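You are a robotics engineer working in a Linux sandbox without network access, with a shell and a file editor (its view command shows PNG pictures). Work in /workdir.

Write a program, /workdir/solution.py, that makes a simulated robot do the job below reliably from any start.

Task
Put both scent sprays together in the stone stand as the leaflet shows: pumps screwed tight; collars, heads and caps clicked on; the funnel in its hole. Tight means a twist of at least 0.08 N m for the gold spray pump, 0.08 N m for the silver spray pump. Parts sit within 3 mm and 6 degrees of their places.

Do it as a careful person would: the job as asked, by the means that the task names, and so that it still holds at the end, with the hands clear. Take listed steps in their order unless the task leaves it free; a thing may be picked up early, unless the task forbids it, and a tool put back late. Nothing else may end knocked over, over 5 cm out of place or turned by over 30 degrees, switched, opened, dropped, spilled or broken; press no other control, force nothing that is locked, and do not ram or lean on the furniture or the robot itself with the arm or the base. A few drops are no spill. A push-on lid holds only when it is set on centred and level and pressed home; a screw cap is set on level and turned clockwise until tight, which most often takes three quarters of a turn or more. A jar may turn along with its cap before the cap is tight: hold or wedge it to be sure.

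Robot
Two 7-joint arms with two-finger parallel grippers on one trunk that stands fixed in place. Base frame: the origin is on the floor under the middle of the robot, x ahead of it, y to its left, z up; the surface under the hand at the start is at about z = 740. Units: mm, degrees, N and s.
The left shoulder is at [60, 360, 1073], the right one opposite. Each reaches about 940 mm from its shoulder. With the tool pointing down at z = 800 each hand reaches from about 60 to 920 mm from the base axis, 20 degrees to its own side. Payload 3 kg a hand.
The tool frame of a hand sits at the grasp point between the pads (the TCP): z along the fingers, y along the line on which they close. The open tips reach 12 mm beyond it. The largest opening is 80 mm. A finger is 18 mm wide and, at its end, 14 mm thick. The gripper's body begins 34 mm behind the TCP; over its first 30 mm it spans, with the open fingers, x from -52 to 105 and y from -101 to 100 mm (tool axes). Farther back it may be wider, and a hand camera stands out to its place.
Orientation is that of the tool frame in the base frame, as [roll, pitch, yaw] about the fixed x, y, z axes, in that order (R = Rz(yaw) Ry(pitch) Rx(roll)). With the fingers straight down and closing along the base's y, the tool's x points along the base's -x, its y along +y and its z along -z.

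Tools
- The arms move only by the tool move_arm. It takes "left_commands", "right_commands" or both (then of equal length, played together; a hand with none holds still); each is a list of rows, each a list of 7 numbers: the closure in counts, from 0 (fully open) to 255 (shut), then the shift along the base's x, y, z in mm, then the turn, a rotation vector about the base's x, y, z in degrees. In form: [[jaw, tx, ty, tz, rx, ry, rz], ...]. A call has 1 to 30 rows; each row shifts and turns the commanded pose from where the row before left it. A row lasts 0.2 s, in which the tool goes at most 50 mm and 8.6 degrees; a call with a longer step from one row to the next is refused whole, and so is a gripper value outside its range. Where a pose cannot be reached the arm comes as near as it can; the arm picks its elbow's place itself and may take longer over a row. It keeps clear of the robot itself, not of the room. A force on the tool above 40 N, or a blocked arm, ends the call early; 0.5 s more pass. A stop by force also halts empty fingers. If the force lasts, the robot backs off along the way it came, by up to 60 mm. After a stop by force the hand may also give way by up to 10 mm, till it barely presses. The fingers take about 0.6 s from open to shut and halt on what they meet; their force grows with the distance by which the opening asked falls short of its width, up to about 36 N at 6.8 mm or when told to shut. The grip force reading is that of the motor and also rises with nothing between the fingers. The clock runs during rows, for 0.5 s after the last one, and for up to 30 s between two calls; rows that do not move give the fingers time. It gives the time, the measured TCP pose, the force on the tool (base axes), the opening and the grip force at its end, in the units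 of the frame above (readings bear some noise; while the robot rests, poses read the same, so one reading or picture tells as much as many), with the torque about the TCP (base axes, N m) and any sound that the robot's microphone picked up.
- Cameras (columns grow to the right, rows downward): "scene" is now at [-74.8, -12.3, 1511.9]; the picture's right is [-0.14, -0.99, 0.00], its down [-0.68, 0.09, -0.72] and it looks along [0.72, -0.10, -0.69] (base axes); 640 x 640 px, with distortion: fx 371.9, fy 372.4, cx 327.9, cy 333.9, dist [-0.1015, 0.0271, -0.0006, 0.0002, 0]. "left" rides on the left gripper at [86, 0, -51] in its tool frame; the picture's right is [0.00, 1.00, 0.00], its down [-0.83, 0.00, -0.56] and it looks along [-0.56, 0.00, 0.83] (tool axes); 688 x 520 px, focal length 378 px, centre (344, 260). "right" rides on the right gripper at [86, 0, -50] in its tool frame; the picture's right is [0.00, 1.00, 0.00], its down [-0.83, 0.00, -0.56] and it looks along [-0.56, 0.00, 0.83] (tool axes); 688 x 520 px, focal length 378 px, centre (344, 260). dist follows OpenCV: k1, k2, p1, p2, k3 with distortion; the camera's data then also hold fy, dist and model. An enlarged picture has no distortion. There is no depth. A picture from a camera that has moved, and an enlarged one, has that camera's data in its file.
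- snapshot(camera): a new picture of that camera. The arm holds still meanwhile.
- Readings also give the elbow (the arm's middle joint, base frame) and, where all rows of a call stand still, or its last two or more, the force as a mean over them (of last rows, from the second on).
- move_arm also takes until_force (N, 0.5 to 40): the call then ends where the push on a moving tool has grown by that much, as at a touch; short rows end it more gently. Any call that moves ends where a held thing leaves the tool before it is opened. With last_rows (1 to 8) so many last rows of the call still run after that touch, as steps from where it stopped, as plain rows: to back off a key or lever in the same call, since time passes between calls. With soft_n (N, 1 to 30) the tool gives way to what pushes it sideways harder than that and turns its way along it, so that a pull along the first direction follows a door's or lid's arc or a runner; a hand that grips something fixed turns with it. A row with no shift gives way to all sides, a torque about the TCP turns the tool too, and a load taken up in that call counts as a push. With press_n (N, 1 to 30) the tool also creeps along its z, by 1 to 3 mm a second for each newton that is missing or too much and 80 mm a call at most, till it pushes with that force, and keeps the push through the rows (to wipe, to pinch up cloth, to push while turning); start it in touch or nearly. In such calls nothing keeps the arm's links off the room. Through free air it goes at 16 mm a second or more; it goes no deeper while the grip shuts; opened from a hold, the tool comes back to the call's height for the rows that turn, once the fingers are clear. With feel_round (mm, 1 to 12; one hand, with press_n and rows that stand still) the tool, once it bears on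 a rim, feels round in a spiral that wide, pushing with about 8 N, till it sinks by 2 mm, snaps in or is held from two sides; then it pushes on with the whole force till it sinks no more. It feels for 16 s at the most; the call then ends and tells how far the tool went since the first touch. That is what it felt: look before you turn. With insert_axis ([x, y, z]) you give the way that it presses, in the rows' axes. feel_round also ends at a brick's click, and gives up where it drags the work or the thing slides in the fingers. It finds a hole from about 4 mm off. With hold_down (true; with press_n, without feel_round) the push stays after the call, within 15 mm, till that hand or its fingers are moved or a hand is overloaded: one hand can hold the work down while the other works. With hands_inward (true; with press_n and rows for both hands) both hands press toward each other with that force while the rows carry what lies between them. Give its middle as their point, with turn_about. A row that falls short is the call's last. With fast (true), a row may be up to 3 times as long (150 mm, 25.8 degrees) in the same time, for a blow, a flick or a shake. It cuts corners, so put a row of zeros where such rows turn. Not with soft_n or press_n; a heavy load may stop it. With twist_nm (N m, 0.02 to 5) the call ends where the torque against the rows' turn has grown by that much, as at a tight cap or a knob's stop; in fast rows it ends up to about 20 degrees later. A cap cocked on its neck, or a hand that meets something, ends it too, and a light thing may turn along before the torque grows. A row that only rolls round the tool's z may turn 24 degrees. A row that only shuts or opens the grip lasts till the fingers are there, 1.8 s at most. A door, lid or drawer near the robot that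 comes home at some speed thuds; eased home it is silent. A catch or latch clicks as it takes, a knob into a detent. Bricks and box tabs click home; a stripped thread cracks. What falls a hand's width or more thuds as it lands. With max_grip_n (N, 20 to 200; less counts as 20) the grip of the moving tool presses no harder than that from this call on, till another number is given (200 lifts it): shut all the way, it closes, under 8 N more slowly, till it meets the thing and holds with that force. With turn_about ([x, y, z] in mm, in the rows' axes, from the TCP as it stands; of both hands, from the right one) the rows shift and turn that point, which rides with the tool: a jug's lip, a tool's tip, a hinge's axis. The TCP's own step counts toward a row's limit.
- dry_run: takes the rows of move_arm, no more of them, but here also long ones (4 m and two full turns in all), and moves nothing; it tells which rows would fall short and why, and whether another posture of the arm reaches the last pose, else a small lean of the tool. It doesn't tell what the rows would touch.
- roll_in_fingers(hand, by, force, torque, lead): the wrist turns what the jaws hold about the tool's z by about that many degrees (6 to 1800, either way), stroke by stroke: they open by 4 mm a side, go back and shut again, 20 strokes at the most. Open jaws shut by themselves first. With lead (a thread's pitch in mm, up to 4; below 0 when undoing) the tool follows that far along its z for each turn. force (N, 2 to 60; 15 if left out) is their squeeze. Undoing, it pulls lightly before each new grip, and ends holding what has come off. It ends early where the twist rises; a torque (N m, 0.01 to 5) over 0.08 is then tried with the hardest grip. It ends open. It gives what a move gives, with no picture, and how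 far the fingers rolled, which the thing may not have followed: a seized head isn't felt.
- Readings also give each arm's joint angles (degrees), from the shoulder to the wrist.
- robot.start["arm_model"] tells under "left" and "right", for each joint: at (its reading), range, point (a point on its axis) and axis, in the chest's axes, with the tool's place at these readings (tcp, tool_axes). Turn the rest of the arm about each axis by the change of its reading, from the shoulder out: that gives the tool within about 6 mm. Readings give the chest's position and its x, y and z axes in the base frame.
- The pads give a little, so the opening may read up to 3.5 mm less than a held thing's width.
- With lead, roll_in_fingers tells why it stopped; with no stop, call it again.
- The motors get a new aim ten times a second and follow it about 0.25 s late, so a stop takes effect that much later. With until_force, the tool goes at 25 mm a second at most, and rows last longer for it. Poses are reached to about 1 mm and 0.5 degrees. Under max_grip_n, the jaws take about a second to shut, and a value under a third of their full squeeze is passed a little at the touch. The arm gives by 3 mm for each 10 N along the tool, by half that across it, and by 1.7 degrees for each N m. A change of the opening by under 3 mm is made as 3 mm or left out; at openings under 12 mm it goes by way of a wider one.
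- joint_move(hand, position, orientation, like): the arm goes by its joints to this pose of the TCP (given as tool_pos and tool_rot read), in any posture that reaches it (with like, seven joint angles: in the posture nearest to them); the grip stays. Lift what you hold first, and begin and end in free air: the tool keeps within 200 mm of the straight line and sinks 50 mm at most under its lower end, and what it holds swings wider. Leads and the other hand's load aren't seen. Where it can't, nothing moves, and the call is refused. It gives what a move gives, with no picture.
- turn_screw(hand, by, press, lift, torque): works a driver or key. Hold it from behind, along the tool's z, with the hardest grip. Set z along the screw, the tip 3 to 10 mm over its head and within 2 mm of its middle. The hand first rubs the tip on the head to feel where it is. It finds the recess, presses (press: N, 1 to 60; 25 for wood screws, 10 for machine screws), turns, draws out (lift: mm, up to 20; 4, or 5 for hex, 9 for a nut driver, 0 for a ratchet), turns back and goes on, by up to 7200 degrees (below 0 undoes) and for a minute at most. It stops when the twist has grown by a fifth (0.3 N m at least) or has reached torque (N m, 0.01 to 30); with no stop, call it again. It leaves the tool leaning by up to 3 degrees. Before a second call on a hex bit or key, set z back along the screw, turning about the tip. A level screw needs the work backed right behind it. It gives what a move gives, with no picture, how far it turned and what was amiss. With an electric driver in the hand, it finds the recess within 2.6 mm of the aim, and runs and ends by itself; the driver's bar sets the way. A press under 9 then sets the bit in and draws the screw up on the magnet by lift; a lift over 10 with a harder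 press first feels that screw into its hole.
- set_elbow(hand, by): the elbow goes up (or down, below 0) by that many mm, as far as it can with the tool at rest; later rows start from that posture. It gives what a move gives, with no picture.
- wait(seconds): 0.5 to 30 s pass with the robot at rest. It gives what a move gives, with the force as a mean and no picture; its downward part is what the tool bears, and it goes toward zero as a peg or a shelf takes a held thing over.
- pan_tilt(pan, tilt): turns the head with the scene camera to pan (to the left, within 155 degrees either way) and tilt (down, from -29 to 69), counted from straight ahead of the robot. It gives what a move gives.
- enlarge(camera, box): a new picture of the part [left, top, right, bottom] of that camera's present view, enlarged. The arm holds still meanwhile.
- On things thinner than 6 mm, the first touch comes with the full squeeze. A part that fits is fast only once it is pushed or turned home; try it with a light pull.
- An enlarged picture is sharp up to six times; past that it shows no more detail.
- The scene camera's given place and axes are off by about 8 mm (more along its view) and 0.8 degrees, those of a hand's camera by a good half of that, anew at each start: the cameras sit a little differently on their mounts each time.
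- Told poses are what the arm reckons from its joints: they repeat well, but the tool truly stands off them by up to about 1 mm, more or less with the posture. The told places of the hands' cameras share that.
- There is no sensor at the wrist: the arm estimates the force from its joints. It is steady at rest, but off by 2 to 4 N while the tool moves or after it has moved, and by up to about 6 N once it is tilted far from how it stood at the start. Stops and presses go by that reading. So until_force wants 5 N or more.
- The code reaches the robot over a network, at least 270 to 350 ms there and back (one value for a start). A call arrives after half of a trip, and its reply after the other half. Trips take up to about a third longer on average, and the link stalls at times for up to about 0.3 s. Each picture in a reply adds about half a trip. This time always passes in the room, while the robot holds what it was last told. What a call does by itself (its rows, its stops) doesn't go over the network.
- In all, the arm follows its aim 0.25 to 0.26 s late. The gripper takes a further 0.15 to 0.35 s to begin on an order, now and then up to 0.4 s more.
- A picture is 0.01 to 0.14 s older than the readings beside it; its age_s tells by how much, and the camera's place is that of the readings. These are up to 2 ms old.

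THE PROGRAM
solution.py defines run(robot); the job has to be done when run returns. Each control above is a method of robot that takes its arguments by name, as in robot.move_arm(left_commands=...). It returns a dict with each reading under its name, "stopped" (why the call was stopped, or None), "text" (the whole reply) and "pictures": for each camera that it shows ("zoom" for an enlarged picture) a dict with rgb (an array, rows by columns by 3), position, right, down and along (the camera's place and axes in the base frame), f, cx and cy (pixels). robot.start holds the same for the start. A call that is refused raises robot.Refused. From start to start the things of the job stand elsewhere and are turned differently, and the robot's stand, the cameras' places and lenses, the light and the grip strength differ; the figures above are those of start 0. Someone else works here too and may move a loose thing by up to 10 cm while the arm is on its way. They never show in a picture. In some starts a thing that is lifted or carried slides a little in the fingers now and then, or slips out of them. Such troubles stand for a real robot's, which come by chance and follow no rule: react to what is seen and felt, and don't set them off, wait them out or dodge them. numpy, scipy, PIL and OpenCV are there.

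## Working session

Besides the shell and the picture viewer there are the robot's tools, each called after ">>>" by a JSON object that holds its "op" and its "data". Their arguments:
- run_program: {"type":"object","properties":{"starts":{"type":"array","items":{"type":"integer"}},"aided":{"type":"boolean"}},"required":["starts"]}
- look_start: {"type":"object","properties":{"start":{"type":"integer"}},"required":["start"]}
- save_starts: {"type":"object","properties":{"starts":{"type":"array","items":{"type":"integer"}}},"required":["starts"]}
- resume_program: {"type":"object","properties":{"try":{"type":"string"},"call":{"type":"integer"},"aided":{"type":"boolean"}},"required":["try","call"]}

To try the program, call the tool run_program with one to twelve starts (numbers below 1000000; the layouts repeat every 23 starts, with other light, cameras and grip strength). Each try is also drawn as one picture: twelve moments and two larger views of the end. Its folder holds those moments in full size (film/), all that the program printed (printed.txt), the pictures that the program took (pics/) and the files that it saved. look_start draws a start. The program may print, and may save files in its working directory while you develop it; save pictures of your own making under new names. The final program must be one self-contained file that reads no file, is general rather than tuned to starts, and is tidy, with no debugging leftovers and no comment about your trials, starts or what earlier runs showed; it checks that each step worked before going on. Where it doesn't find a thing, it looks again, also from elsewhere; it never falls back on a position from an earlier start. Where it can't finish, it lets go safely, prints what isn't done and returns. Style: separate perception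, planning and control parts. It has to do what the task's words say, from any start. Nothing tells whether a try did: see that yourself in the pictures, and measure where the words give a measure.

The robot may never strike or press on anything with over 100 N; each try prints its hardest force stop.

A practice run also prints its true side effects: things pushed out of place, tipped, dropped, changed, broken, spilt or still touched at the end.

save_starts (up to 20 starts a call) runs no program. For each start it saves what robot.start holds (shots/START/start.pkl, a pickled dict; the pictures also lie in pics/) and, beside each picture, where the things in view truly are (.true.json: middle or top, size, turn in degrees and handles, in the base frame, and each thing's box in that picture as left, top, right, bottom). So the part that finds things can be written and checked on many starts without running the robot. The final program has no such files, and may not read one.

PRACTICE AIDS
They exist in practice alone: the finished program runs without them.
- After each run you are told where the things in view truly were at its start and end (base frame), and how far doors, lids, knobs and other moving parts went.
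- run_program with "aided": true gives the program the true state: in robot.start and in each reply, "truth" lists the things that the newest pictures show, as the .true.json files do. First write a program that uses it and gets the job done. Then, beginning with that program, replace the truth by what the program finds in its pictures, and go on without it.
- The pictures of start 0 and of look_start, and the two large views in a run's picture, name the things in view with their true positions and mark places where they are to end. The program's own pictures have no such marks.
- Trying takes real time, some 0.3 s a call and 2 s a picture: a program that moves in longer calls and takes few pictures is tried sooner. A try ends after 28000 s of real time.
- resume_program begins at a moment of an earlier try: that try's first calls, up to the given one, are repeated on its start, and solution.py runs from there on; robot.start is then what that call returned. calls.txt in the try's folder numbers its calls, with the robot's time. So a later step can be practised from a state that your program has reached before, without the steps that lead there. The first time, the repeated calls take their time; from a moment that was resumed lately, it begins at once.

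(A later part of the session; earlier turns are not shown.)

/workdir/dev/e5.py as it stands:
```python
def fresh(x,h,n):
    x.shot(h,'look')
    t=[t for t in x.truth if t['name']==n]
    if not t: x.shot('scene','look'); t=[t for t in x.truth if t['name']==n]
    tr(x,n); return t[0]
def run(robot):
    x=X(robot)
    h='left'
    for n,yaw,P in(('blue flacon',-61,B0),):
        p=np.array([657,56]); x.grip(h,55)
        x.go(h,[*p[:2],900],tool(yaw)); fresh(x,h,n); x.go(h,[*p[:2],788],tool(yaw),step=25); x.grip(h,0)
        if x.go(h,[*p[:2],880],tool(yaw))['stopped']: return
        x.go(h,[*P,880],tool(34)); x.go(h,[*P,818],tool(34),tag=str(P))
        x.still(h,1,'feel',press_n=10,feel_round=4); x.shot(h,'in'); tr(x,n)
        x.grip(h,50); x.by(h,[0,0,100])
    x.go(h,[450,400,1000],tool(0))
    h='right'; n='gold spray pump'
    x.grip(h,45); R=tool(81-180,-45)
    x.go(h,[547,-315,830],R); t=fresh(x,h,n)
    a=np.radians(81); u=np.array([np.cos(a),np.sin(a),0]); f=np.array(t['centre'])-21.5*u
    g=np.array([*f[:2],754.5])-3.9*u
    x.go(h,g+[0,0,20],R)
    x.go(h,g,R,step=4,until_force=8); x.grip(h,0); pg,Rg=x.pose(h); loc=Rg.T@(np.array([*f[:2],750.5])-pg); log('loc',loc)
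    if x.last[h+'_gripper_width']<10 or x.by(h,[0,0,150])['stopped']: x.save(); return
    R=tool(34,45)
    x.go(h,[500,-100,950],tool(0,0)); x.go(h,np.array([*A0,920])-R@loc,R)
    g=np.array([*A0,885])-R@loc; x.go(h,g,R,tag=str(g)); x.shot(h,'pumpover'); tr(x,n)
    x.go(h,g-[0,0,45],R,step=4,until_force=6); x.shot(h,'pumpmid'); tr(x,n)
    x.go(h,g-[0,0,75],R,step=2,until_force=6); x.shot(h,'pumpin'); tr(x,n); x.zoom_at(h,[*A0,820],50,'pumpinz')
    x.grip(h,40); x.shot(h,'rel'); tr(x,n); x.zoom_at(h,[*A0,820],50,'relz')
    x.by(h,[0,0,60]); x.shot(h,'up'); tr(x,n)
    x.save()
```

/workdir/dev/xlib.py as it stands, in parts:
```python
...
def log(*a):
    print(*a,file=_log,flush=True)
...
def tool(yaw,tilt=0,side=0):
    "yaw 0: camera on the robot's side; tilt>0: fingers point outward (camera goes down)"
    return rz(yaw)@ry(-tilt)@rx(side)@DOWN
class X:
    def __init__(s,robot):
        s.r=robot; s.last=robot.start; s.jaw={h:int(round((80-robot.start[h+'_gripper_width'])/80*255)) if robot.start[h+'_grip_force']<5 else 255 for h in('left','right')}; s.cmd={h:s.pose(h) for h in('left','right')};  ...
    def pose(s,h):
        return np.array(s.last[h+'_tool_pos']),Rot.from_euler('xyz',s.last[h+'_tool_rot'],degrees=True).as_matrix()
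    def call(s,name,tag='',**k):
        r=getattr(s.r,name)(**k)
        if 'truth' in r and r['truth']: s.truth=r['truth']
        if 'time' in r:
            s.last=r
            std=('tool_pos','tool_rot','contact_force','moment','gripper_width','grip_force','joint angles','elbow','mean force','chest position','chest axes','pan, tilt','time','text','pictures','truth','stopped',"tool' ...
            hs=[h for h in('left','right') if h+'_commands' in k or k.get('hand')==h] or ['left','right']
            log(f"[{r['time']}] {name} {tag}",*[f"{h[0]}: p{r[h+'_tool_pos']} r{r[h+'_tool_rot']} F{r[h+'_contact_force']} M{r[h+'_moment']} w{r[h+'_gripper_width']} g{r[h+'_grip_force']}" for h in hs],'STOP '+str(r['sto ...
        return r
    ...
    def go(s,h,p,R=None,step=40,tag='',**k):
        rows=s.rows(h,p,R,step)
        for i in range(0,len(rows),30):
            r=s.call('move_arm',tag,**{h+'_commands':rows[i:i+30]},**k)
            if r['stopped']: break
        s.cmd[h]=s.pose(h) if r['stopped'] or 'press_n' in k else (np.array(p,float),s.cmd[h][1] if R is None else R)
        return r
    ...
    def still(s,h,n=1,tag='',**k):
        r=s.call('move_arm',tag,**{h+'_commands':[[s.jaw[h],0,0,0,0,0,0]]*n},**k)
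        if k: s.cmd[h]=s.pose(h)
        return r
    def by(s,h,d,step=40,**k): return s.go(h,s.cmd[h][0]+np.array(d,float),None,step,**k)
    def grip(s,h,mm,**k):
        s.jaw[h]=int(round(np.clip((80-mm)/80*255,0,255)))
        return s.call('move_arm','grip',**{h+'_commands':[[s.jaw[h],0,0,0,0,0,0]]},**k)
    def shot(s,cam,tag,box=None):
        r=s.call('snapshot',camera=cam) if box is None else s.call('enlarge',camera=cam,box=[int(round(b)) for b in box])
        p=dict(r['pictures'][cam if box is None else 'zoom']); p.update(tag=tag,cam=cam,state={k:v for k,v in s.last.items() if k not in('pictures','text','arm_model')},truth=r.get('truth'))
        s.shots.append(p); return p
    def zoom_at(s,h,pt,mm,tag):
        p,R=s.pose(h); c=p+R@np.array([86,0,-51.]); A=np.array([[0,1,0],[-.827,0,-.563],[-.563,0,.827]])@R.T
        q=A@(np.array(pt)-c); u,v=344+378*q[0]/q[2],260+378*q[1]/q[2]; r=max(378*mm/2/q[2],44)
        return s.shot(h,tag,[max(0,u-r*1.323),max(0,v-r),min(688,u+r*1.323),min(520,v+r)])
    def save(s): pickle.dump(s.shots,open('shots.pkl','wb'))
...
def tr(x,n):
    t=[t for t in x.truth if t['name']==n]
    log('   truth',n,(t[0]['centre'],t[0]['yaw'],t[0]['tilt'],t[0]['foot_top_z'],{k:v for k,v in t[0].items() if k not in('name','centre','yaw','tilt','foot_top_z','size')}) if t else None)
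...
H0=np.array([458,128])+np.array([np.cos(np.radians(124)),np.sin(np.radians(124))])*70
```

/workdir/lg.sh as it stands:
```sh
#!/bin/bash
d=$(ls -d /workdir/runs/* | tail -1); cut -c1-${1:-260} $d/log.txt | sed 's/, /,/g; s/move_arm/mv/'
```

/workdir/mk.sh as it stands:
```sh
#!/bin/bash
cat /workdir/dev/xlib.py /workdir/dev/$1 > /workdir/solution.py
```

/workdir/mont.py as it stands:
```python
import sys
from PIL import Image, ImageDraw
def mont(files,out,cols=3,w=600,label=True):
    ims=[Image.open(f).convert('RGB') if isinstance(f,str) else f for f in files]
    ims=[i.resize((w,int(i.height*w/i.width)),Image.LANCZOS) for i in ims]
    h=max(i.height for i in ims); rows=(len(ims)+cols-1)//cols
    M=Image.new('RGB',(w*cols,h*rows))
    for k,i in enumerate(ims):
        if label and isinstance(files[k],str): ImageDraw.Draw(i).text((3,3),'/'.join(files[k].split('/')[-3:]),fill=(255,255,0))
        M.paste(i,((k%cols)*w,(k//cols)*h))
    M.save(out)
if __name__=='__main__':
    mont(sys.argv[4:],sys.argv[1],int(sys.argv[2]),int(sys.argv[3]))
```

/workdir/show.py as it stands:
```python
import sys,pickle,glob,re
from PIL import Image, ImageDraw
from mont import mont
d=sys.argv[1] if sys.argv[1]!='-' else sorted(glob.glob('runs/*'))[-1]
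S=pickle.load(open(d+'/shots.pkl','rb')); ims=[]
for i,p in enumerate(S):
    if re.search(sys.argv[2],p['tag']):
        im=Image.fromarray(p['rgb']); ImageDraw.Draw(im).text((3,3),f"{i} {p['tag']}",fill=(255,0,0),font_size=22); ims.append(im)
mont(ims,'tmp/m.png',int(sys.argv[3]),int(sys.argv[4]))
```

>>> {"op": "resume_program", "data": {"try": "007_start0", "call": 21, "aided": true}}

```text
start 0: the program ran to its end; ended at 47 s after 6 calls; force stops 0; side effects: none; picture: runs/008_start0/film.png
truly, at the start (base frame, mm): stone stand middle [458.0, 128.0, 753.0], turned 124.0 degrees; pink flacon middle [565.0, -83.0, 777.0], turned -10.0 degrees; blue flacon middle [657.0, 56.0, 777.0], turned -151.0 degrees; little funnel middle [735.0, -325.0, 800.0], turned -90.0 degrees; gold spray pump middle [551.0, -290.0, 751.0], turned 81.0 degrees; gold collar middle [718.0, 211.0, 747.0], turned -94.0 degrees; gold spray head middle [766.0, -63.0, 748.0], turned -113.0 degrees; red flacon cap middle [667.0, -328.0, 758.0], turned 179.0 degrees; silver spray pump middle [474.0, -73.0, 751.0], turned 10.0 degrees; silver collar middle [804.0, 332.0, 747.0], turned -63.0 degrees; silver spray head middle [745.0, 102.0, 748.0], turned 163.0 degrees; blue flacon cap middle [707.0, -141.0, 758.0], turned 92.0 degrees; scent spray leaflet middle [918.0, -95.0, 873.0], turned -88.0 degrees
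truly, at the end (base frame, mm): stone stand middle [458.0, 128.0, 753.0], turned 124.0 degrees; pink flacon middle [487.0, 85.0, 785.0], turned 34.0 degrees; blue flacon middle [658.0, 54.0, 777.0], turned -152.0 degrees; little funnel middle [735.0, -325.0, 800.0], turned -90.0 degrees; gold spray pump middle [551.0, -290.0, 751.0], turned 81.0 degrees; gold collar middle [718.0, 211.0, 747.0], turned -94.0 degrees; gold spray head middle [766.0, -63.0, 748.0], turned -113.0 degrees; red flacon cap middle [667.0, -328.0, 758.0], turned 179.0 degrees; silver spray pump middle [474.0, -73.0, 751.0], turned 10.0 degrees; silver collar middle [804.0, 332.0, 747.0], turned -63.0 degrees; silver spray head middle [745.0, 102.0, 748.0], turned 163.0 degrees; blue flacon cap middle [707.0, -141.0, 758.0], turned 92.0 degrees; scent spray leaflet middle [918.0, -95.0, 873.0], turned -88.0 degrees
```

```bash
cd /workdir; sed -i "s/^    def __init__(s,robot):/    def __init__(s,robot):\n        if 'time' not in robot.start: robot.start=dict(robot.wait(seconds=.5))/" dev/xlib.py; sed -i "s/'truth','stopped',/'truth','stopped',' hand)',/" dev/xlib.py;  ./lg.sh 420 | sed 's/ M\[[^]]*\]//g'
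```

```text
[37.1] mv grip l: p[487.0,84.9,898.0] r[-179.9,-0.1,-146.2] F[-0.2,1.3,-0.5] w55.0 g0.1  
[40.4] mv  l: p[657.1,56.2,900.1] r[-179.9,-0.4,119.0] F[-1.0,1.1,-1.4] w55.0 g0.0  
   truth blue flacon ([657.0,56.0,777.0],-151.0,0,[740.0,814.0],{})
[42.8] mv  l: p[657.5,56.0,788.3] r[-180.0,-0.4,119.3] F[0.4,1.4,0.0] w55.0 g0.1  
[44.8] mv grip l: p[657.4,56.1,788.2] r[180.0,-0.3,118.9] F[0.5,1.8,-0.5] w34.1 g35.9  
[46.3] mv  l: p[657.0,56.0,880.1] r[180.0,-0.3,118.9] F[1.5,2.5,-0.5] w0.0 g27.9 STOP stopped in row 3 (left hand): the held thing left the tool; the commanded pose is now the measured one {'stopped in row 3 (left hand)': 'the held thing left the tool; the commanded pose is now the measured one'}
```

```bash
cd /workdir; tail -2 runs/008_start0/calls.txt; cd dev; python3 - <<'EOF'
s=open('e5.py').read()
s=s.replace("""        p=np.array([657,56]); x.grip(h,55)
        x.go(h,[*p[:2],900],tool(yaw)); fresh(x,h,n); x.go(h,[*p[:2],788],tool(yaw),step=25); x.grip(h,0)
        if x.go(h,[*p[:2],880],tool(yaw))['stopped']: return
""","""        for i in range(3):
            x.grip(h,55); t=fresh(x,h,n); p=t['centre']; yaw=t['yaw']+90
            if t['tilt']>5: return
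            x.go(h,[*p[:2],880],tool(yaw)); x.go(h,[*p[:2],788],tool(yaw),step=25); x.grip(h,0)
            if not x.go(h,[*p[:2],880],tool(yaw))['stopped']: break
""")
open('e5.py','w').write(s)
EOF
../mk.sh e5.py
```

```text
26 44.8 s move_arm
27 46.3 s move_arm
```

>>> {"op": "resume_program", "data": {"try": "008_start0", "call": 27, "aided": true}}

```text
start 0: the program ran to its end; ended at 104 s after 34 calls; force stops 0; side effects: none; picture: runs/009_start0/film.png
truly, at the start (base frame, mm): stone stand middle [458.0, 128.0, 753.0], turned 124.0 degrees; pink flacon middle [565.0, -83.0, 777.0], turned -10.0 degrees; blue flacon middle [657.0, 56.0, 777.0], turned -151.0 degrees; little funnel middle [735.0, -325.0, 800.0], turned -90.0 degrees; gold spray pump middle [551.0, -290.0, 751.0], turned 81.0 degrees; gold collar middle [718.0, 211.0, 747.0], turned -94.0 degrees; gold spray head middle [766.0, -63.0, 748.0], turned -113.0 degrees; red flacon cap middle [667.0, -328.0, 758.0], turned 179.0 degrees; silver spray pump middle [474.0, -73.0, 751.0], turned 10.0 degrees; silver collar middle [804.0, 332.0, 747.0], turned -63.0 degrees; silver spray head middle [745.0, 102.0, 748.0], turned 163.0 degrees; blue flacon cap middle [707.0, -141.0, 758.0], turned 92.0 degrees; scent spray leaflet middle [918.0, -95.0, 873.0], turned -88.0 degrees
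truly, at the end (base frame, mm): stone stand middle [456.0, 127.0, 753.0], turned 124.0 degrees; pink flacon middle [486.0, 84.0, 785.0], turned 34.0 degrees; blue flacon middle [447.0, 142.0, 785.0], turned -55.0 degrees; little funnel middle [735.0, -325.0, 800.0], turned -90.0 degrees; gold spray pump middle [486.0, 84.0, 803.0], turned -146.0 degrees; gold collar middle [718.0, 211.0, 747.0], turned -94.0 degrees; silver spray pump middle [474.0, -73.0, 751.0], turned 10.0 degrees; silver collar middle [804.0, 332.0, 747.0], turned -63.0 degrees; silver spray head middle [745.0, 102.0, 748.0], turned 163.0 degrees
```

```bash
cd /workdir; ./lg.sh 330 | sed 's/ M\[[^]]*\]//g';python3 show.py - 'pump|rel|up' 4 480; tail -1 $(ls -d runs/* | tail -1)/calls.txt
```

```text
[47.6] mv grip l: p[656.9,55.6,880.3] r[180.0,-0.3,118.9] F[1.4,2.5,-0.5] w55.0 g0.0  {'heard': 'thud'}
   truth blue flacon ([656.0,56.0,777.0],-151.0,0,[740.0,814.0],{})
[49.2] mv  l: p[656.7,55.7,880.4] r[179.9,0.4,118.9] F[1.1,2.7,-1.0] w55.0 g0.0  
[50.9] mv  l: p[656.6,55.9,788.6] r[179.9,0.4,118.9] F[0.8,1.1,-1.1] w55.0 g0.1  
[52.8] mv grip l: p[656.4,56.0,788.7] r[179.9,0.4,118.9] F[0.9,1.3,-1.1] w34.1 g36.2  
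[54.3] mv  l: p[656.3,56.5,880.7] r[180.0,0.3,118.9] F[0.8,0.9,-3.6] w34.1 g35.8  
[57.6] mv  l: p[449.4,142.4,880.6] r[179.9,0.3,-145.9] F[1.0,0.7,-2.7] w34.1 g36.0  
[58.9] mv [447.93452774 142.92267631] l: p[449.0,142.8,818.9] r[179.9,0.3,-146.0] F[1.9,0.9,-1.9] w34.1 g35.6  
[67.0] mv feel l: p[447.1,141.8,796.2] r[180.0,0.8,-145.1] F[0.3,1.0,-1.1] w34.1 g36.6 STOP stopped in row 1 (left hand): it sank and bears again,or is held from two sides; the commanded pose is now the measured one {'the left tool went since the first touch': [-1.9,-0.7,0.1]}
   truth blue flacon ([447.0,142.0,785.0],-55.0,0,[748.0,822.0],{})
[68.7] mv grip l: p[447.2,141.7,796.2] r[-179.9,0.8,-145.1] F[0.0,0.9,-0.2] w49.9 g0.1  
[70.2] mv  l: p[447.0,141.9,896.4] r[-179.9,0.8,-145.1] F[0.4,1.7,-1.1] w49.9 g0.1  
[72.4] mv  l: p[449.4,400.1,999.6] r[-179.8,0.0,179.9] F[-0.4,-1.1,-0.6] w49.9 g0.2  
[73.9] mv grip r: p[450.0,-399.5,1000.1] r[-180.0,0.0,-179.9] F[-1.5,1.1,-0.2] w45.1 g0.1  
[77.5] mv  r: p[547.0,-315.4,830.7] r[-179.9,-45.1,80.9] F[-1.4,0.8,0.3] w45.1 g0.1  
   truth gold spray pump ([551.0,-290.0,751.0],81.0,90,[740.0,761.0],{})
[79.3] mv  r: p[546.8,-315.0,775.4] r[-180.0,-45.2,81.2] F[-1.1,0.3,0.7] w45.1 g0.1  
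[81.1] mv  r: p[546.8,-315.9,755.3] r[180.0,-45.1,81.2] F[-0.9,2.4,1.4] w45.1 g0.1  
[82.6] mv grip r: p[546.8,-315.7,755.1] r[-179.9,-45.1,81.2] F[-0.9,2.5,1.3] w20.2 g36.0  
loc [-0.05360686  0.15505399  6.46271112]
[84.2] mv  r: p[546.5,-315.6,905.3] r[-179.9,-44.9,81.0] F[-0.6,1.1,-0.1] w20.2 g36.2  
[87.9] mv  r: p[499.0,-100.2,950.2] r[179.8,0.0,180.0] F[-0.4,0.5,-0.6] w20.2 g36.0  
[90.8] mv  r: p[482.8,82.5,924.7] r[-179.9,45.3,-145.9] F[-1.0,1.9,-0.7] w20.2 g36.3  
[91.9] mv [483.3447526   82.18488925 889.53192108] r: p[481.4,82.4,891.1] r[-179.9,45.3,-145.9] F[-1.4,2.3,-1.8] w20.2 g35.9  
   truth gold spray pump ([487.0,84.0,864.0],-146.0,0,[827.0,900.0],{})
[95.7] mv  r: p[482.0,81.6,844.4] r[-179.9,45.2,-145.9] F[-1.0,1.7,0.3] w20.2 g36.2  
   truth gold spray pump ([486.0,84.0,818.0],-146.0,0,[782.0,855.0],{})
[98.9] mv  r: p[482.1,82.2,829.0] r[-179.9,45.2,-146.0] F[-0.6,0.4,0.8] w20.2 g35.9 STOP stopped in row 9 (right hand): UF; the commanded pose now lies on the row's line,as far along as the tool got 
   truth gold spray pump ([486.0,84.0,803.0],-146.0,0,[766.0,839.0],{})
[101.4] mv grip r: p[482.1,82.2,828.9] r[-179.9,45.2,-146.0] F[-0.9,0.6,0.2] w40.1 g0.0  
   truth gold spray pump ([486.0,84.0,803.0],-146.0,0,[766.0,839.0],{})
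[103.7] mv  r: p[482.3,81.9,888.9] r[180.0,45.1,-146.0] F[-0.6,1.9,0.2] w40.1 g0.2  
   truth gold spray pump ([486.0,84.0,803.0],-146.0,0,[766.0,839.0],{})
61 104.0 s snapshot
```

View /workdir/tmp/m.png

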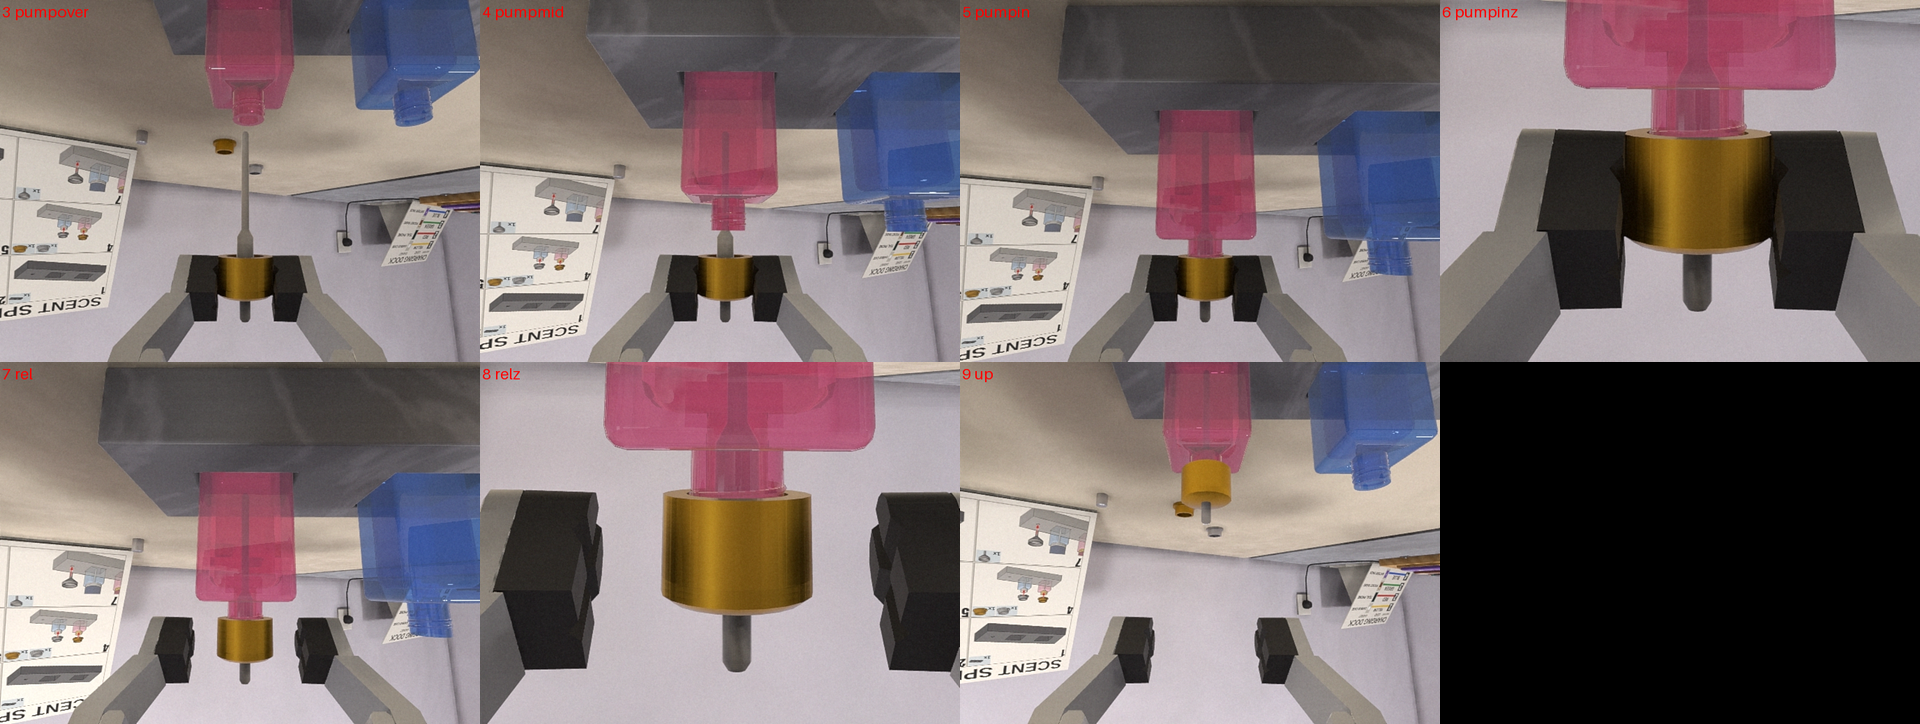

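```bash
cd /workdir/dev; cat > e6.py <<'EOF'
def run(robot):
    x=X(robot); h='right'; n='gold spray pump'; P=np.array([486,84.])
    x.go(h,[*P,890],tool(34)); x.grip(h,36)
    x.go(h,[*P,831],tool(34),step=15); x.shot(h,'pre'); tr(x,n)
    for i in range(2):
        r=x.call('roll_in_fingers',hand=h,by=720,force=20,torque=0.12,lead=2.5); log(r['text'].split('\n')[-3:]); x.cmd[h]=x.pose(h); x.shot(h,'post'); tr(x,n); tr(x,'pink flacon'); tr(x,'stone stand')
        x.zoom_at(h,[*P,820],60,'postz')
    x.jaw[h]=140
    x.by(h,[0,0,60]); x.shot(h,'up'); tr(x,n)
    x.save()
EOF
../mk.sh e6.py
```

```text
(no output)
```

>>> {"op": "resume_program", "data": {"try": "009_start0", "call": 61, "aided": true}}

```text
start 0: the program ran to its end; ended at 192 s after 12 calls; force stops 0; side effects: none; picture: runs/010_start0/film.png
truly, at the start (base frame, mm): stone stand middle [458.0, 128.0, 753.0], turned 124.0 degrees; pink flacon middle [565.0, -83.0, 777.0], turned -10.0 degrees; blue flacon middle [657.0, 56.0, 777.0], turned -151.0 degrees; little funnel middle [735.0, -325.0, 800.0], turned -90.0 degrees; gold spray pump middle [551.0, -290.0, 751.0], turned 81.0 degrees; gold collar middle [718.0, 211.0, 747.0], turned -94.0 degrees; gold spray head middle [766.0, -63.0, 748.0], turned -113.0 degrees; red flacon cap middle [667.0, -328.0, 758.0], turned 179.0 degrees; silver spray pump middle [474.0, -73.0, 751.0], turned 10.0 degrees; silver collar middle [804.0, 332.0, 747.0], turned -63.0 degrees; silver spray head middle [745.0, 102.0, 748.0], turned 163.0 degrees; blue flacon cap middle [707.0, -141.0, 758.0], turned 92.0 degrees; scent spray leaflet middle [918.0, -95.0, 873.0], turned -88.0 degrees
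truly, at the end (base frame, mm): stone stand middle [456.0, 127.0, 753.0], turned 124.0 degrees; pink flacon middle [486.0, 84.0, 785.0], turned 35.0 degrees; blue flacon middle [447.0, 142.0, 785.0], turned -55.0 degrees; little funnel middle [735.0, -325.0, 800.0], turned -90.0 degrees; gold spray pump middle [486.0, 84.0, 798.0], turned 36.0 degrees; gold collar middle [718.0, 211.0, 747.0], turned -94.0 degrees; red flacon cap middle [667.0, -328.0, 758.0], turned 179.0 degrees; silver spray pump middle [474.0, -73.0, 751.0], turned 10.0 degrees; silver collar middle [804.0, 332.0, 747.0], turned -63.0 degrees; silver spray head middle [745.0, 102.0, 748.0], turned 163.0 degrees; blue flacon cap middle [707.0, -141.0, 758.0], turned 92.0 degrees
```

```bash
cd /workdir; ./lg.sh 700; tail -12 $(ls -d runs/* | tail -1)/calls.txt
```

```text
[106.3] mv  r: p[486.5,83.7,890.1] r[179.8,-0.4,-145.9] F[-0.3,-0.8,-1.9] M[0.06,0.02,0.03] w40.1 g0.1  
[107.6] mv grip r: p[486.5,84.1,890.1] r[179.9,-0.2,-145.9] F[0.0,-0.5,-1.9] M[0.03,0.08,0.03] w36.0 g0.1  
[109.2] mv  r: p[486.2,84.5,830.8] r[179.9,-0.3,-145.9] F[-1.8,0.6,-0.1] M[-0.03,-0.16,-0.04] w36.0 g0.1  
   truth gold spray pump ([486.0,84.0,803.0],-146.0,0,[766.0,839.0],{})
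[161.8] roll_in_fingers  r: p[485.7,83.6,826.7] r[-180.0,-0.7,-146.0] F[0.4,0.6,-2.2] M[-0.06,-0.01,-0.08] w32.4 g0.1  {'fingers rolled': 720.0,'strokes': 6}
['head pan,tilt: [-7.9,43.6]','fingers rolled: 720.0','strokes: 6']
   truth gold spray pump ([486.0,84.0,799.0],-142.0,0,[762.0,835.0],{})
   truth pink flacon ([486.0,84.0,785.0],33.0,0,[748.0,822.0],{})
   truth stone stand ([456.0,127.0,753.0],124.0,0,[740.0,766.0],{})
[188.7] roll_in_fingers  r: p[485.1,84.3,825.4] r[179.6,-0.5,-99.9] F[-0.4,0.6,-1.7] M[-0.08,0.1,0.06] w33.1 g0.1 STOP the twist at the wrist rose to the torque asked for {'fingers rolled': 175.0,'strokes': 4}
['fingers rolled: 175.0','strokes: 4','stopped: the twist at the wrist rose to the torque asked for']
   truth gold spray pump ([486.0,84.0,798.0],36.0,0,[761.0,834.0],{})
   truth pink flacon ([486.0,84.0,785.0],35.0,0,[748.0,822.0],{})
   truth stone stand ([456.0,127.0,753.0],124.0,0,[740.0,766.0],{})
[191.5] mv  r: p[485.4,84.8,885.4] r[179.6,-0.5,-99.9] F[0.6,0.8,-1.7] M[-0.24,0.15,0.04] w36.0 g0.0  
   truth gold spray pump ([486.0,84.0,798.0],36.0,0,[761.0,834.0],{})
62 106.3 s move_arm
63 107.6 s move_arm
64 109.2 s move_arm
65 109.5 s snapshot
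66 161.8 s roll_in_fingers
67 162.2 s snapshot
68 162.7 s enlarge
69 188.7 s roll_in_fingers
70 189.0 s snapshot
71 189.5 s enlarge
72 191.5 s move_arm
73 191.8 s snapshot
```

```bash
cd /workdir/dev; cat >> xlib.py <<'EOF'
def fresh(x,h,n):
    x.shot(h,'look')
    t=[t for t in x.truth if t['name']==n]
    if not t: x.shot('scene','look'); t=[t for t in x.truth if t['name']==n]
    return t[0]
def pick(x,h,n,yaw,z,w,zc=890):
    for i in range(3):
        x.grip(h,w+20); t=fresh(x,h,n); p=t['centre']
        x.go(h,[*p[:2],zc],tool(yaw)); x.go(h,[*p[:2],z+25],tool(yaw)); t=fresh(x,h,n); p=t['centre']
        if t['tilt']>5: raise RuntimeError('fallen')
        x.go(h,[*p[:2],z],tool(yaw),step=10); x.grip(h,0)
        if x.last[h+'_gripper_width']>5 and not x.go(h,[*p[:2],zc],tool(yaw))['stopped']: return
        x.go(h,[*p[:2],zc],tool(yaw))
EOF
cat > e7.py <<'EOF'
def run(robot):
  x=X(robot); P=np.array([486,84.])
  try:
    x.go('right',[450,-350,950],tool(0))
    for h,n,yaw,z,w,hov,fin in(('left','gold collar',-20,756.5,28,838,808),('left','gold spray head',-35,754,14,838,822),('right','red flacon cap',0,768,34,846,810)):
        pick(x,h,n,yaw,z,w); x.zoom_at(h,x.pose(h)[0],50,'heldz'); off=z-740
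        x.go(h,[*P,890],tool(0)); x.go(h,[*P,hov+off],tool(0),step=15); x.shot(h,'over'); tr(x,n)
        x.go(h,[*P,fin+off],tool(0),step=1.5,until_force=6); x.shot(h,'touch'); tr(x,n)
        for f in(10,18,28):
            x.still(h,8,f'press{f}',press_n=f); x.shot(h,'pressed'); tr(x,n)
            if 'heard' in x.last: break
        x.grip(h,w+16); x.by(h,[0,0,50]); x.shot(h,'up'); tr(x,n); x.zoom_at(h,[*P,825],60,'upz')
        if n=='gold spray head': x.go(h,[450,400,950],tool(0))
    h='right'; n='little funnel'; P=H0+[-1.5,-1]
    pick(x,h,n,0,819,30,zc=900); x.zoom_at(h,x.pose(h)[0]-[0,0,15],60,'heldz'); x.go(h,[*P,920],tool(34+60)); x.go(h,[*P,810],tool(34+60),step=20); x.shot(h,'over'); tr(x,n)
    x.go(h,[*P,775],step=2,until_force=6); x.shot(h,'touch'); tr(x,n)
  finally: x.save()
EOF
../mk.sh e7.py
```

```text
(no output)
```

>>> {"op": "resume_program", "data": {"try": "010_start0", "call": 73, "aided": true}}

```text
start 0: the program ran to its end; ended at 356 s after 111 calls; force stops 0; side effects: sc funnel is still touched; picture: runs/011_start0/film.png
truly, at the start (base frame, mm): stone stand middle [458.0, 128.0, 753.0], turned 124.0 degrees; pink flacon middle [565.0, -83.0, 777.0], turned -10.0 degrees; blue flacon middle [657.0, 56.0, 777.0], turned -151.0 degrees; little funnel middle [735.0, -325.0, 800.0], turned -90.0 degrees; gold spray pump middle [551.0, -290.0, 751.0], turned 81.0 degrees; gold collar middle [718.0, 211.0, 747.0], turned -94.0 degrees; gold spray head middle [766.0, -63.0, 748.0], turned -113.0 degrees; red flacon cap middle [667.0, -328.0, 758.0], turned 179.0 degrees; silver spray pump middle [474.0, -73.0, 751.0], turned 10.0 degrees; silver collar middle [804.0, 332.0, 747.0], turned -63.0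 degrees; silver spray head middle [745.0, 102.0, 748.0], turned 163.0 degrees; blue flacon cap middle [707.0, -141.0, 758.0], turned 92.0 degrees; scent spray leaflet middle [918.0, -95.0, 873.0], turned -88.0 degrees
truly, at the end (base frame, mm): stone stand middle [457.0, 127.0, 753.0], turned 125.0 degrees; pink flacon middle [486.0, 85.0, 785.0], turned 35.0 degrees; blue flacon middle [447.0, 142.0, 785.0], turned -55.0 degrees; little funnel middle [416.0, 185.0, 769.0], turned 4.0 degrees; gold spray pump middle [486.0, 85.0, 798.0], turned 35.0 degrees; gold collar middle [486.0, 85.0, 818.0], turned -81.0 degrees; gold spray head middle [766.0, -63.0, 748.0], turned -113.0 degrees; red flacon cap middle [616.0, -147.0, 757.0], turned 142.0 degrees; silver spray pump middle [474.0, -73.0, 751.0], turned 10.0 degrees; silver collar middle [804.0, 332.0, 747.0], turned -63.0 degrees; silver spray head middle [745.0, 102.0, 748.0], turned 163.0 degrees; blue flacon cap middle [707.0, -141.0, 758.0], turned 92.0 degrees
```

```bash
cd /workdir; ./lg.sh 230 | sed 's/ M\[[^]]*\]//g; s/; the commanded.*//' | grep -E 'truth|press|STOP|heard|grip'; python3 show.py - 'z$|over|touch' 5 390
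```

```text
[197.0] mv grip l: p[450.2,400.1,999.8] r[180.0,0.0,-179.8] F[-1.3,0.1,-0.5] w47.0 g0.0  
[207.2] mv grip l: p[753.9,278.2,768.0] r[179.5,0.6,160.2] F[2.7,6.4,16.7] w0.0 g28.4  
[210.5] mv grip l: p[749.1,274.0,890.3] r[-180.0,0.0,160.1] F[1.6,0.5,-1.4] w48.0 g0.1  
[217.8] mv grip l: p[761.7,288.6,756.3] r[-180.0,0.0,160.1] F[0.3,-1.1,0.0] w31.9 g36.4  
   truth gold collar ([487.0,84.0,845.0],-75.0,0,[838.0,853.0],{})
[227.9] mv  l: p[486.2,83.6,841.9] r[-180.0,0.1,179.8] F[0.5,1.8,0.1] w25.7 g35.8 STOP stopped in row 11 (left hand): UF
   truth gold collar ([487.0,84.0,832.0],-75.0,0,[825.0,840.0],{})
[230.9] mv press10 l: p[486.9,83.2,841.2] r[-179.9,0.1,179.8] F[-1.4,3.3,9.7] w25.7 g35.7  
   truth gold collar ([487.0,83.0,832.0],-75.0,2,[823.0,840.0],{})
[233.9] mv press18 l: p[487.3,83.2,840.9] r[-179.9,0.1,179.7] F[-2.9,3.2,17.5] w25.7 g35.7  
   truth gold collar ([488.0,83.0,831.0],-75.0,3,[823.0,840.0],{})
[236.9] mv press28 l: p[487.7,83.5,840.6] r[-179.8,-0.1,179.6] F[-6.6,5.9,28.8] w25.7 g36.2  
   truth gold collar ([488.0,83.0,831.0],-76.0,4,[822.0,840.0],{})
[239.4] mv grip l: p[488.1,83.3,840.3] r[-179.9,-0.1,179.7] F[-0.4,1.8,-0.4] w43.7 g0.0  
   truth gold collar ([486.0,83.0,819.0],-81.0,0,[811.0,826.0],{})
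[243.3] mv grip l: p[486.1,84.1,878.0] r[-179.9,-0.1,-179.8] F[0.3,1.6,-0.1] w33.6 g0.1  
[252.2] mv grip l: p[749.6,-54.0,787.2] r[-180.0,0.4,146.8] F[0.5,2.4,-0.5] w0.0 g28.0  
[255.3] mv grip l: p[748.9,-54.7,923.6] r[-180.0,0.4,146.8] F[1.0,2.1,-0.2] w34.1 g0.0  
[261.9] mv grip l: p[749.1,-53.8,787.3] r[-180.0,0.4,146.8] F[-0.5,0.6,-0.8] w0.0 g28.1  
[265.2] mv grip l: p[749.2,-54.1,923.9] r[-180.0,0.4,146.8] F[-0.7,1.4,-1.5] w34.1 g0.1  
[271.8] mv grip l: p[749.3,-53.9,787.5] r[179.8,0.4,146.8] F[0.4,2.9,0.0] w0.0 g27.8  
   truth gold spray head ([766.0,-63.0,748.0],-113.0,0,[740.0,756.0],{})
   truth gold spray head ([766.0,-63.0,748.0],-113.0,0,[740.0,756.0],{})
[284.7] mv press10 l: p[469.2,92.9,839.0] r[179.9,0.3,-178.2] F[-0.9,0.7,0.2] w0.0 g28.0  
   truth gold spray head ([766.0,-63.0,748.0],-113.0,0,[740.0,756.0],{})
[287.8] mv press18 l: p[469.9,92.9,837.7] r[-179.9,0.6,-178.2] F[-6.5,4.6,16.6] w0.0 g28.4  {'heard': 'snap'}
   truth gold spray head ([766.0,-63.0,748.0],-113.0,0,[740.0,756.0],{})
[290.9] mv grip l: p[469.7,93.0,837.9] r[-179.9,0.6,-178.2] F[0.4,0.1,-0.3] w30.0 g0.0  
   truth gold spray head ([766.0,-63.0,748.0],-113.0,0,[740.0,756.0],{})
[297.1] mv grip r: p[449.9,-350.0,950.2] r[-180.0,0.1,-179.7] F[-0.8,0.5,-1.8] w54.0 g0.1  
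[305.5] mv grip r: p[667.1,-327.0,768.3] r[-180.0,0.1,-179.7] F[-0.3,0.3,-0.9] w34.1 g36.5  
[309.6] mv  r: p[574.8,-118.2,890.5] r[-179.7,0.2,-179.8] F[0.9,1.5,-1.2] w0.0 g27.8 STOP stopped in row 7 (right hand): the held thing left the tool
   truth red flacon cap ([616.0,-147.0,757.0],142.0,90,[734.0,780.0],{})
[319.4] mv  r: p[486.6,84.6,846.8] r[179.9,0.2,-179.9] F[0.3,0.3,0.2] w0.0 g28.5 STOP stopped in row 22 (right hand): UF
   truth red flacon cap ([616.0,-147.0,757.0],142.0,90,[734.0,780.0],{})
[322.3] mv press10 r: p[486.8,84.7,846.6] r[179.7,0.4,-179.9] F[-0.7,0.2,8.7] w0.0 g27.8  
   truth red flacon cap ([616.0,-147.0,757.0],142.0,90,[734.0,780.0],{})
[325.3] mv press18 r: p[487.1,85.3,846.3] r[179.6,0.5,-179.9] F[-2.5,-2.1,18.1] w0.0 g28.6  
   truth red flacon cap ([616.0,-147.0,757.0],142.0,90,[734.0,780.0],{})
[328.3] mv press28 r: p[487.3,85.5,846.2] r[179.4,0.6,-179.8] F[-4.9,-3.7,28.1] w0.0 g28.0  
   truth red flacon cap ([616.0,-147.0,757.0],142.0,90,[734.0,780.0],{})
[331.3] mv grip r: p[487.3,85.5,846.6] r[179.5,0.5,-179.8] F[-0.9,1.3,-1.1] w49.7 g0.3  
   truth red flacon cap ([616.0,-147.0,757.0],142.0,90,[734.0,780.0],{})
[334.6] mv grip r: p[486.5,83.9,881.9] r[179.9,-0.1,-179.8] F[-0.5,1.3,-1.5] w49.7 g0.1  
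[343.9] mv grip r: p[734.3,-324.0,810.6] r[-180.0,-0.3,-179.8] F[-5.5,2.2,10.5] w30.0 g36.3  
   truth little funnel ([416.0,185.0,783.0],4.0,1,[765.0,801.0],{})
[355.6] mv  r: p[415.6,184.4,780.2] r[-179.4,-0.7,-86.1] F[-0.4,0.6,-1.5] w30.0 g35.4 STOP stopped in row 11 (right hand): UF
   truth little funnel ([416.0,185.0,769.0],4.0,1,[751.0,787.0],{})
```

View /workdir/tmp/m.png

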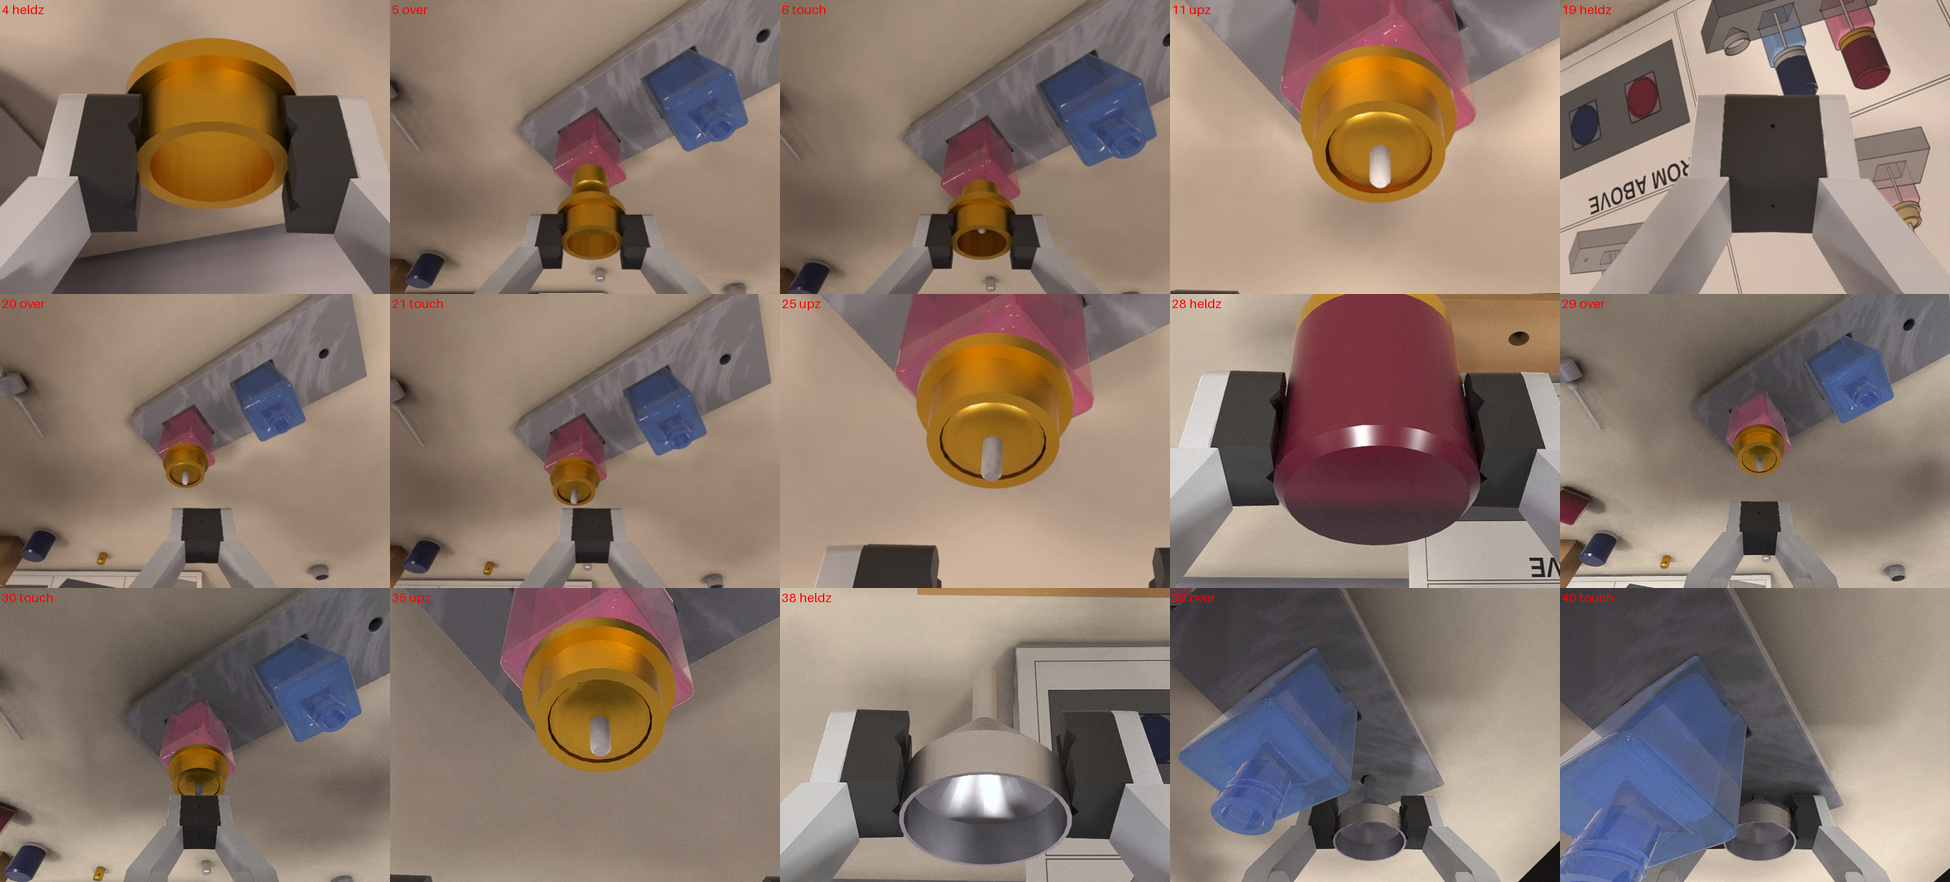

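```bash
cd /workdir/dev; tail -1 ../runs/011_start0/calls.txt; cat > e8.py <<'EOF'
def run(robot):
  x=X(robot); P=np.array([486.3,84.6]); h='right'
  try:
    x.grip(h,40); x.by(h,[0,0,120]); x.shot(h,'up'); tr(x,'little funnel')
    x.go(h,[600,-50,900],tool(20))
    pick(x,h,'gold spray head',20,754,14); x.zoom_at(h,x.pose(h)[0],40,'heldz')
    x.go(h,[*P,890],tool(20)); x.go(h,[*P,853],tool(20),step=15); x.zoom_at(h,[*P,840],50,'overz'); tr(x,'gold spray head'); tr(x,'gold spray pump')
    rng=np.random.default_rng(0)
    for mode in range(3):
      for rep in range(3):
        g=np.array([*P,853.])+[*rng.uniform(-2,2,2),0]; x.go(h,g+[5,5,20],tool(20)); x.go(h,g+[0,0,6],tool(20),step=8); es=[]
        for i in range(6):
            e=g+[0,0,6-i*(mode>0)]-x.pose(h)[0]; es.append(np.round(e[:2],1).tolist())
            if mode==0: x.go(h,x.cmd[h][0]+.5*e,None,tag='s')
            if mode==1: x.go(h,x.cmd[h][0]+[.5*e[0],.5*e[1],-1],None,tag='s')
            if mode==2: x.go(h,x.cmd[h][0]+[0,0,-1],None,tag='s')
        log('ERR',mode,es)
    x.go(h,[*P,853],tool(20))
  finally: x.save()
EOF
../mk.sh e8.py
```

```text
184 356.0 s snapshot
```

>>> {"op": "resume_program", "data": {"try": "011_start0", "call": 184, "aided": true}}

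```text
start 0: the program ran to its end; ended at 459 s after 89 calls; force stops 4, the hardest at 50 N; side effects: sc pink cap is still touched; picture: runs/012_start0/film.png
truly, at the start (base frame, mm): stone stand middle [458.0, 128.0, 753.0], turned 124.0 degrees; pink flacon middle [565.0, -83.0, 777.0], turned -10.0 degrees; blue flacon middle [657.0, 56.0, 777.0], turned -151.0 degrees; little funnel middle [735.0, -325.0, 800.0], turned -90.0 degrees; gold spray pump middle [551.0, -290.0, 751.0], turned 81.0 degrees; gold collar middle [718.0, 211.0, 747.0], turned -94.0 degrees; gold spray head middle [766.0, -63.0, 748.0], turned -113.0 degrees; red flacon cap middle [667.0, -328.0, 758.0], turned 179.0 degrees; silver spray pump middle [474.0, -73.0, 751.0], turned 10.0 degrees; silver collar middle [804.0, 332.0, 747.0], turned -63.0 degrees; silver spray head middle [745.0, 102.0, 748.0], turned 163.0 degrees; blue flacon cap middle [707.0, -141.0, 758.0], turned 92.0 degrees; scent spray leaflet middle [918.0, -95.0, 873.0], turned -88.0 degrees
truly, at the end (base frame, mm): stone stand middle [634.0, -169.0, 753.0], turned 123.0 degrees; pink flacon middle [661.0, -214.0, 785.0], turned 32.0 degrees; blue flacon middle [625.0, -154.0, 785.0], turned -58.0 degrees; little funnel middle [735.0, -325.0, 800.0], turned -90.0 degrees; gold spray pump middle [661.0, -214.0, 798.0], turned 33.0 degrees; gold collar middle [661.0, -214.0, 818.0], turned -84.0 degrees; gold spray head middle [766.0, -63.0, 748.0], turned -113.0 degrees; red flacon cap middle [487.0, 84.0, 845.0], turned -164.0 degrees; silver spray pump middle [474.0, -73.0, 751.0], turned 10.0 degrees; silver collar middle [804.0, 332.0, 747.0], turned -63.0 degrees;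 silver spray head middle [745.0, 102.0, 748.0], turned 163.0 degrees; blue flacon cap middle [707.0, -141.0, 758.0], turned 92.0 degrees
```

```bash
cd /workdir; ./lg.sh 230 | sed 's/ M\[[^]]*\]//g; s/; the commanded.*//' | grep -E 'truth|press|STOP|heard|grip|ERR'; tail -1 $(ls -d runs/* | tail -1)/calls.txt
```

```text
[359.5] mv grip r: p[413.0,254.6,791.3] r[177.4,0.3,-103.3] F[-1.1,-0.2,-1.1] w39.6 g0.1  {'stops so far': '4,the hardest at 50 N'}
   truth little funnel ([735.0,-325.0,800.0],-90.0,0,[782.0,818.0],{})
[365.7] mv grip r: p[600.2,-49.4,900.3] r[-180.0,-0.2,-159.7] F[0.0,2.3,-0.4] w34.1 g1.4  {'stops so far': '4,the hardest at 50 N'}
[373.3] mv grip r: p[768.8,-61.3,766.6] r[179.6,0.5,-159.7] F[-3.7,-0.7,17.5] w33.6 g34.3  {'stops so far': '4,the hardest at 50 N'}
   truth gold spray head ([766.0,-63.0,748.0],-113.0,0,[740.0,756.0],{})
   truth gold spray pump ([661.0,-214.0,798.0],33.0,0,[761.0,834.0],{})
ERR 0 [[0.0,-0.0],[0.0,-0.0],[0.0,-0.2],[0.0,-0.2],[0.1,-0.1],[0.1,-0.1]]
ERR 0 [[0.2,-0.5],[0.1,0.7],[-0.1,-0.5],[-0.1,0.4],[0.2,0.2],[0.2,0.2]]
ERR 0 [[0.1,-0.3],[-0.0,0.1],[-0.0,0.1],[-0.0,0.1],[0.2,0.1],[0.2,0.1]]
ERR 1 [[0.2,0.1],[0.3,0.0],[-0.1,0.0],[0.0,0.1],[0.1,0.2],[-0.1,0.0]]
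ERR 1 [[0.4,0.0],[-0.2,0.2],[-0.1,0.1],[-0.1,0.1],[0.2,0.3],[-0.1,-0.9]]
ERR 1 [[0.2,0.1],[0.3,-0.1],[0.2,-0.1],[-0.1,-0.2],[0.1,-0.1],[0.1,0.1]]
ERR 2 [[0.0,-0.2],[-0.1,-0.1],[-0.1,-0.1],[-0.1,-0.3],[0.0,-0.3],[0.0,-0.2]]
ERR 2 [[-0.4,-0.1],[-0.3,-0.4],[-0.4,-0.3],[-0.4,-0.3],[0.7,-0.5],[0.4,-0.3]]
ERR 2 [[0.3,0.2],[0.2,-0.1],[0.1,-0.0],[0.1,-0.0],[0.3,-0.0],[0.1,-0.0]]
273 458.9 s move_arm
```

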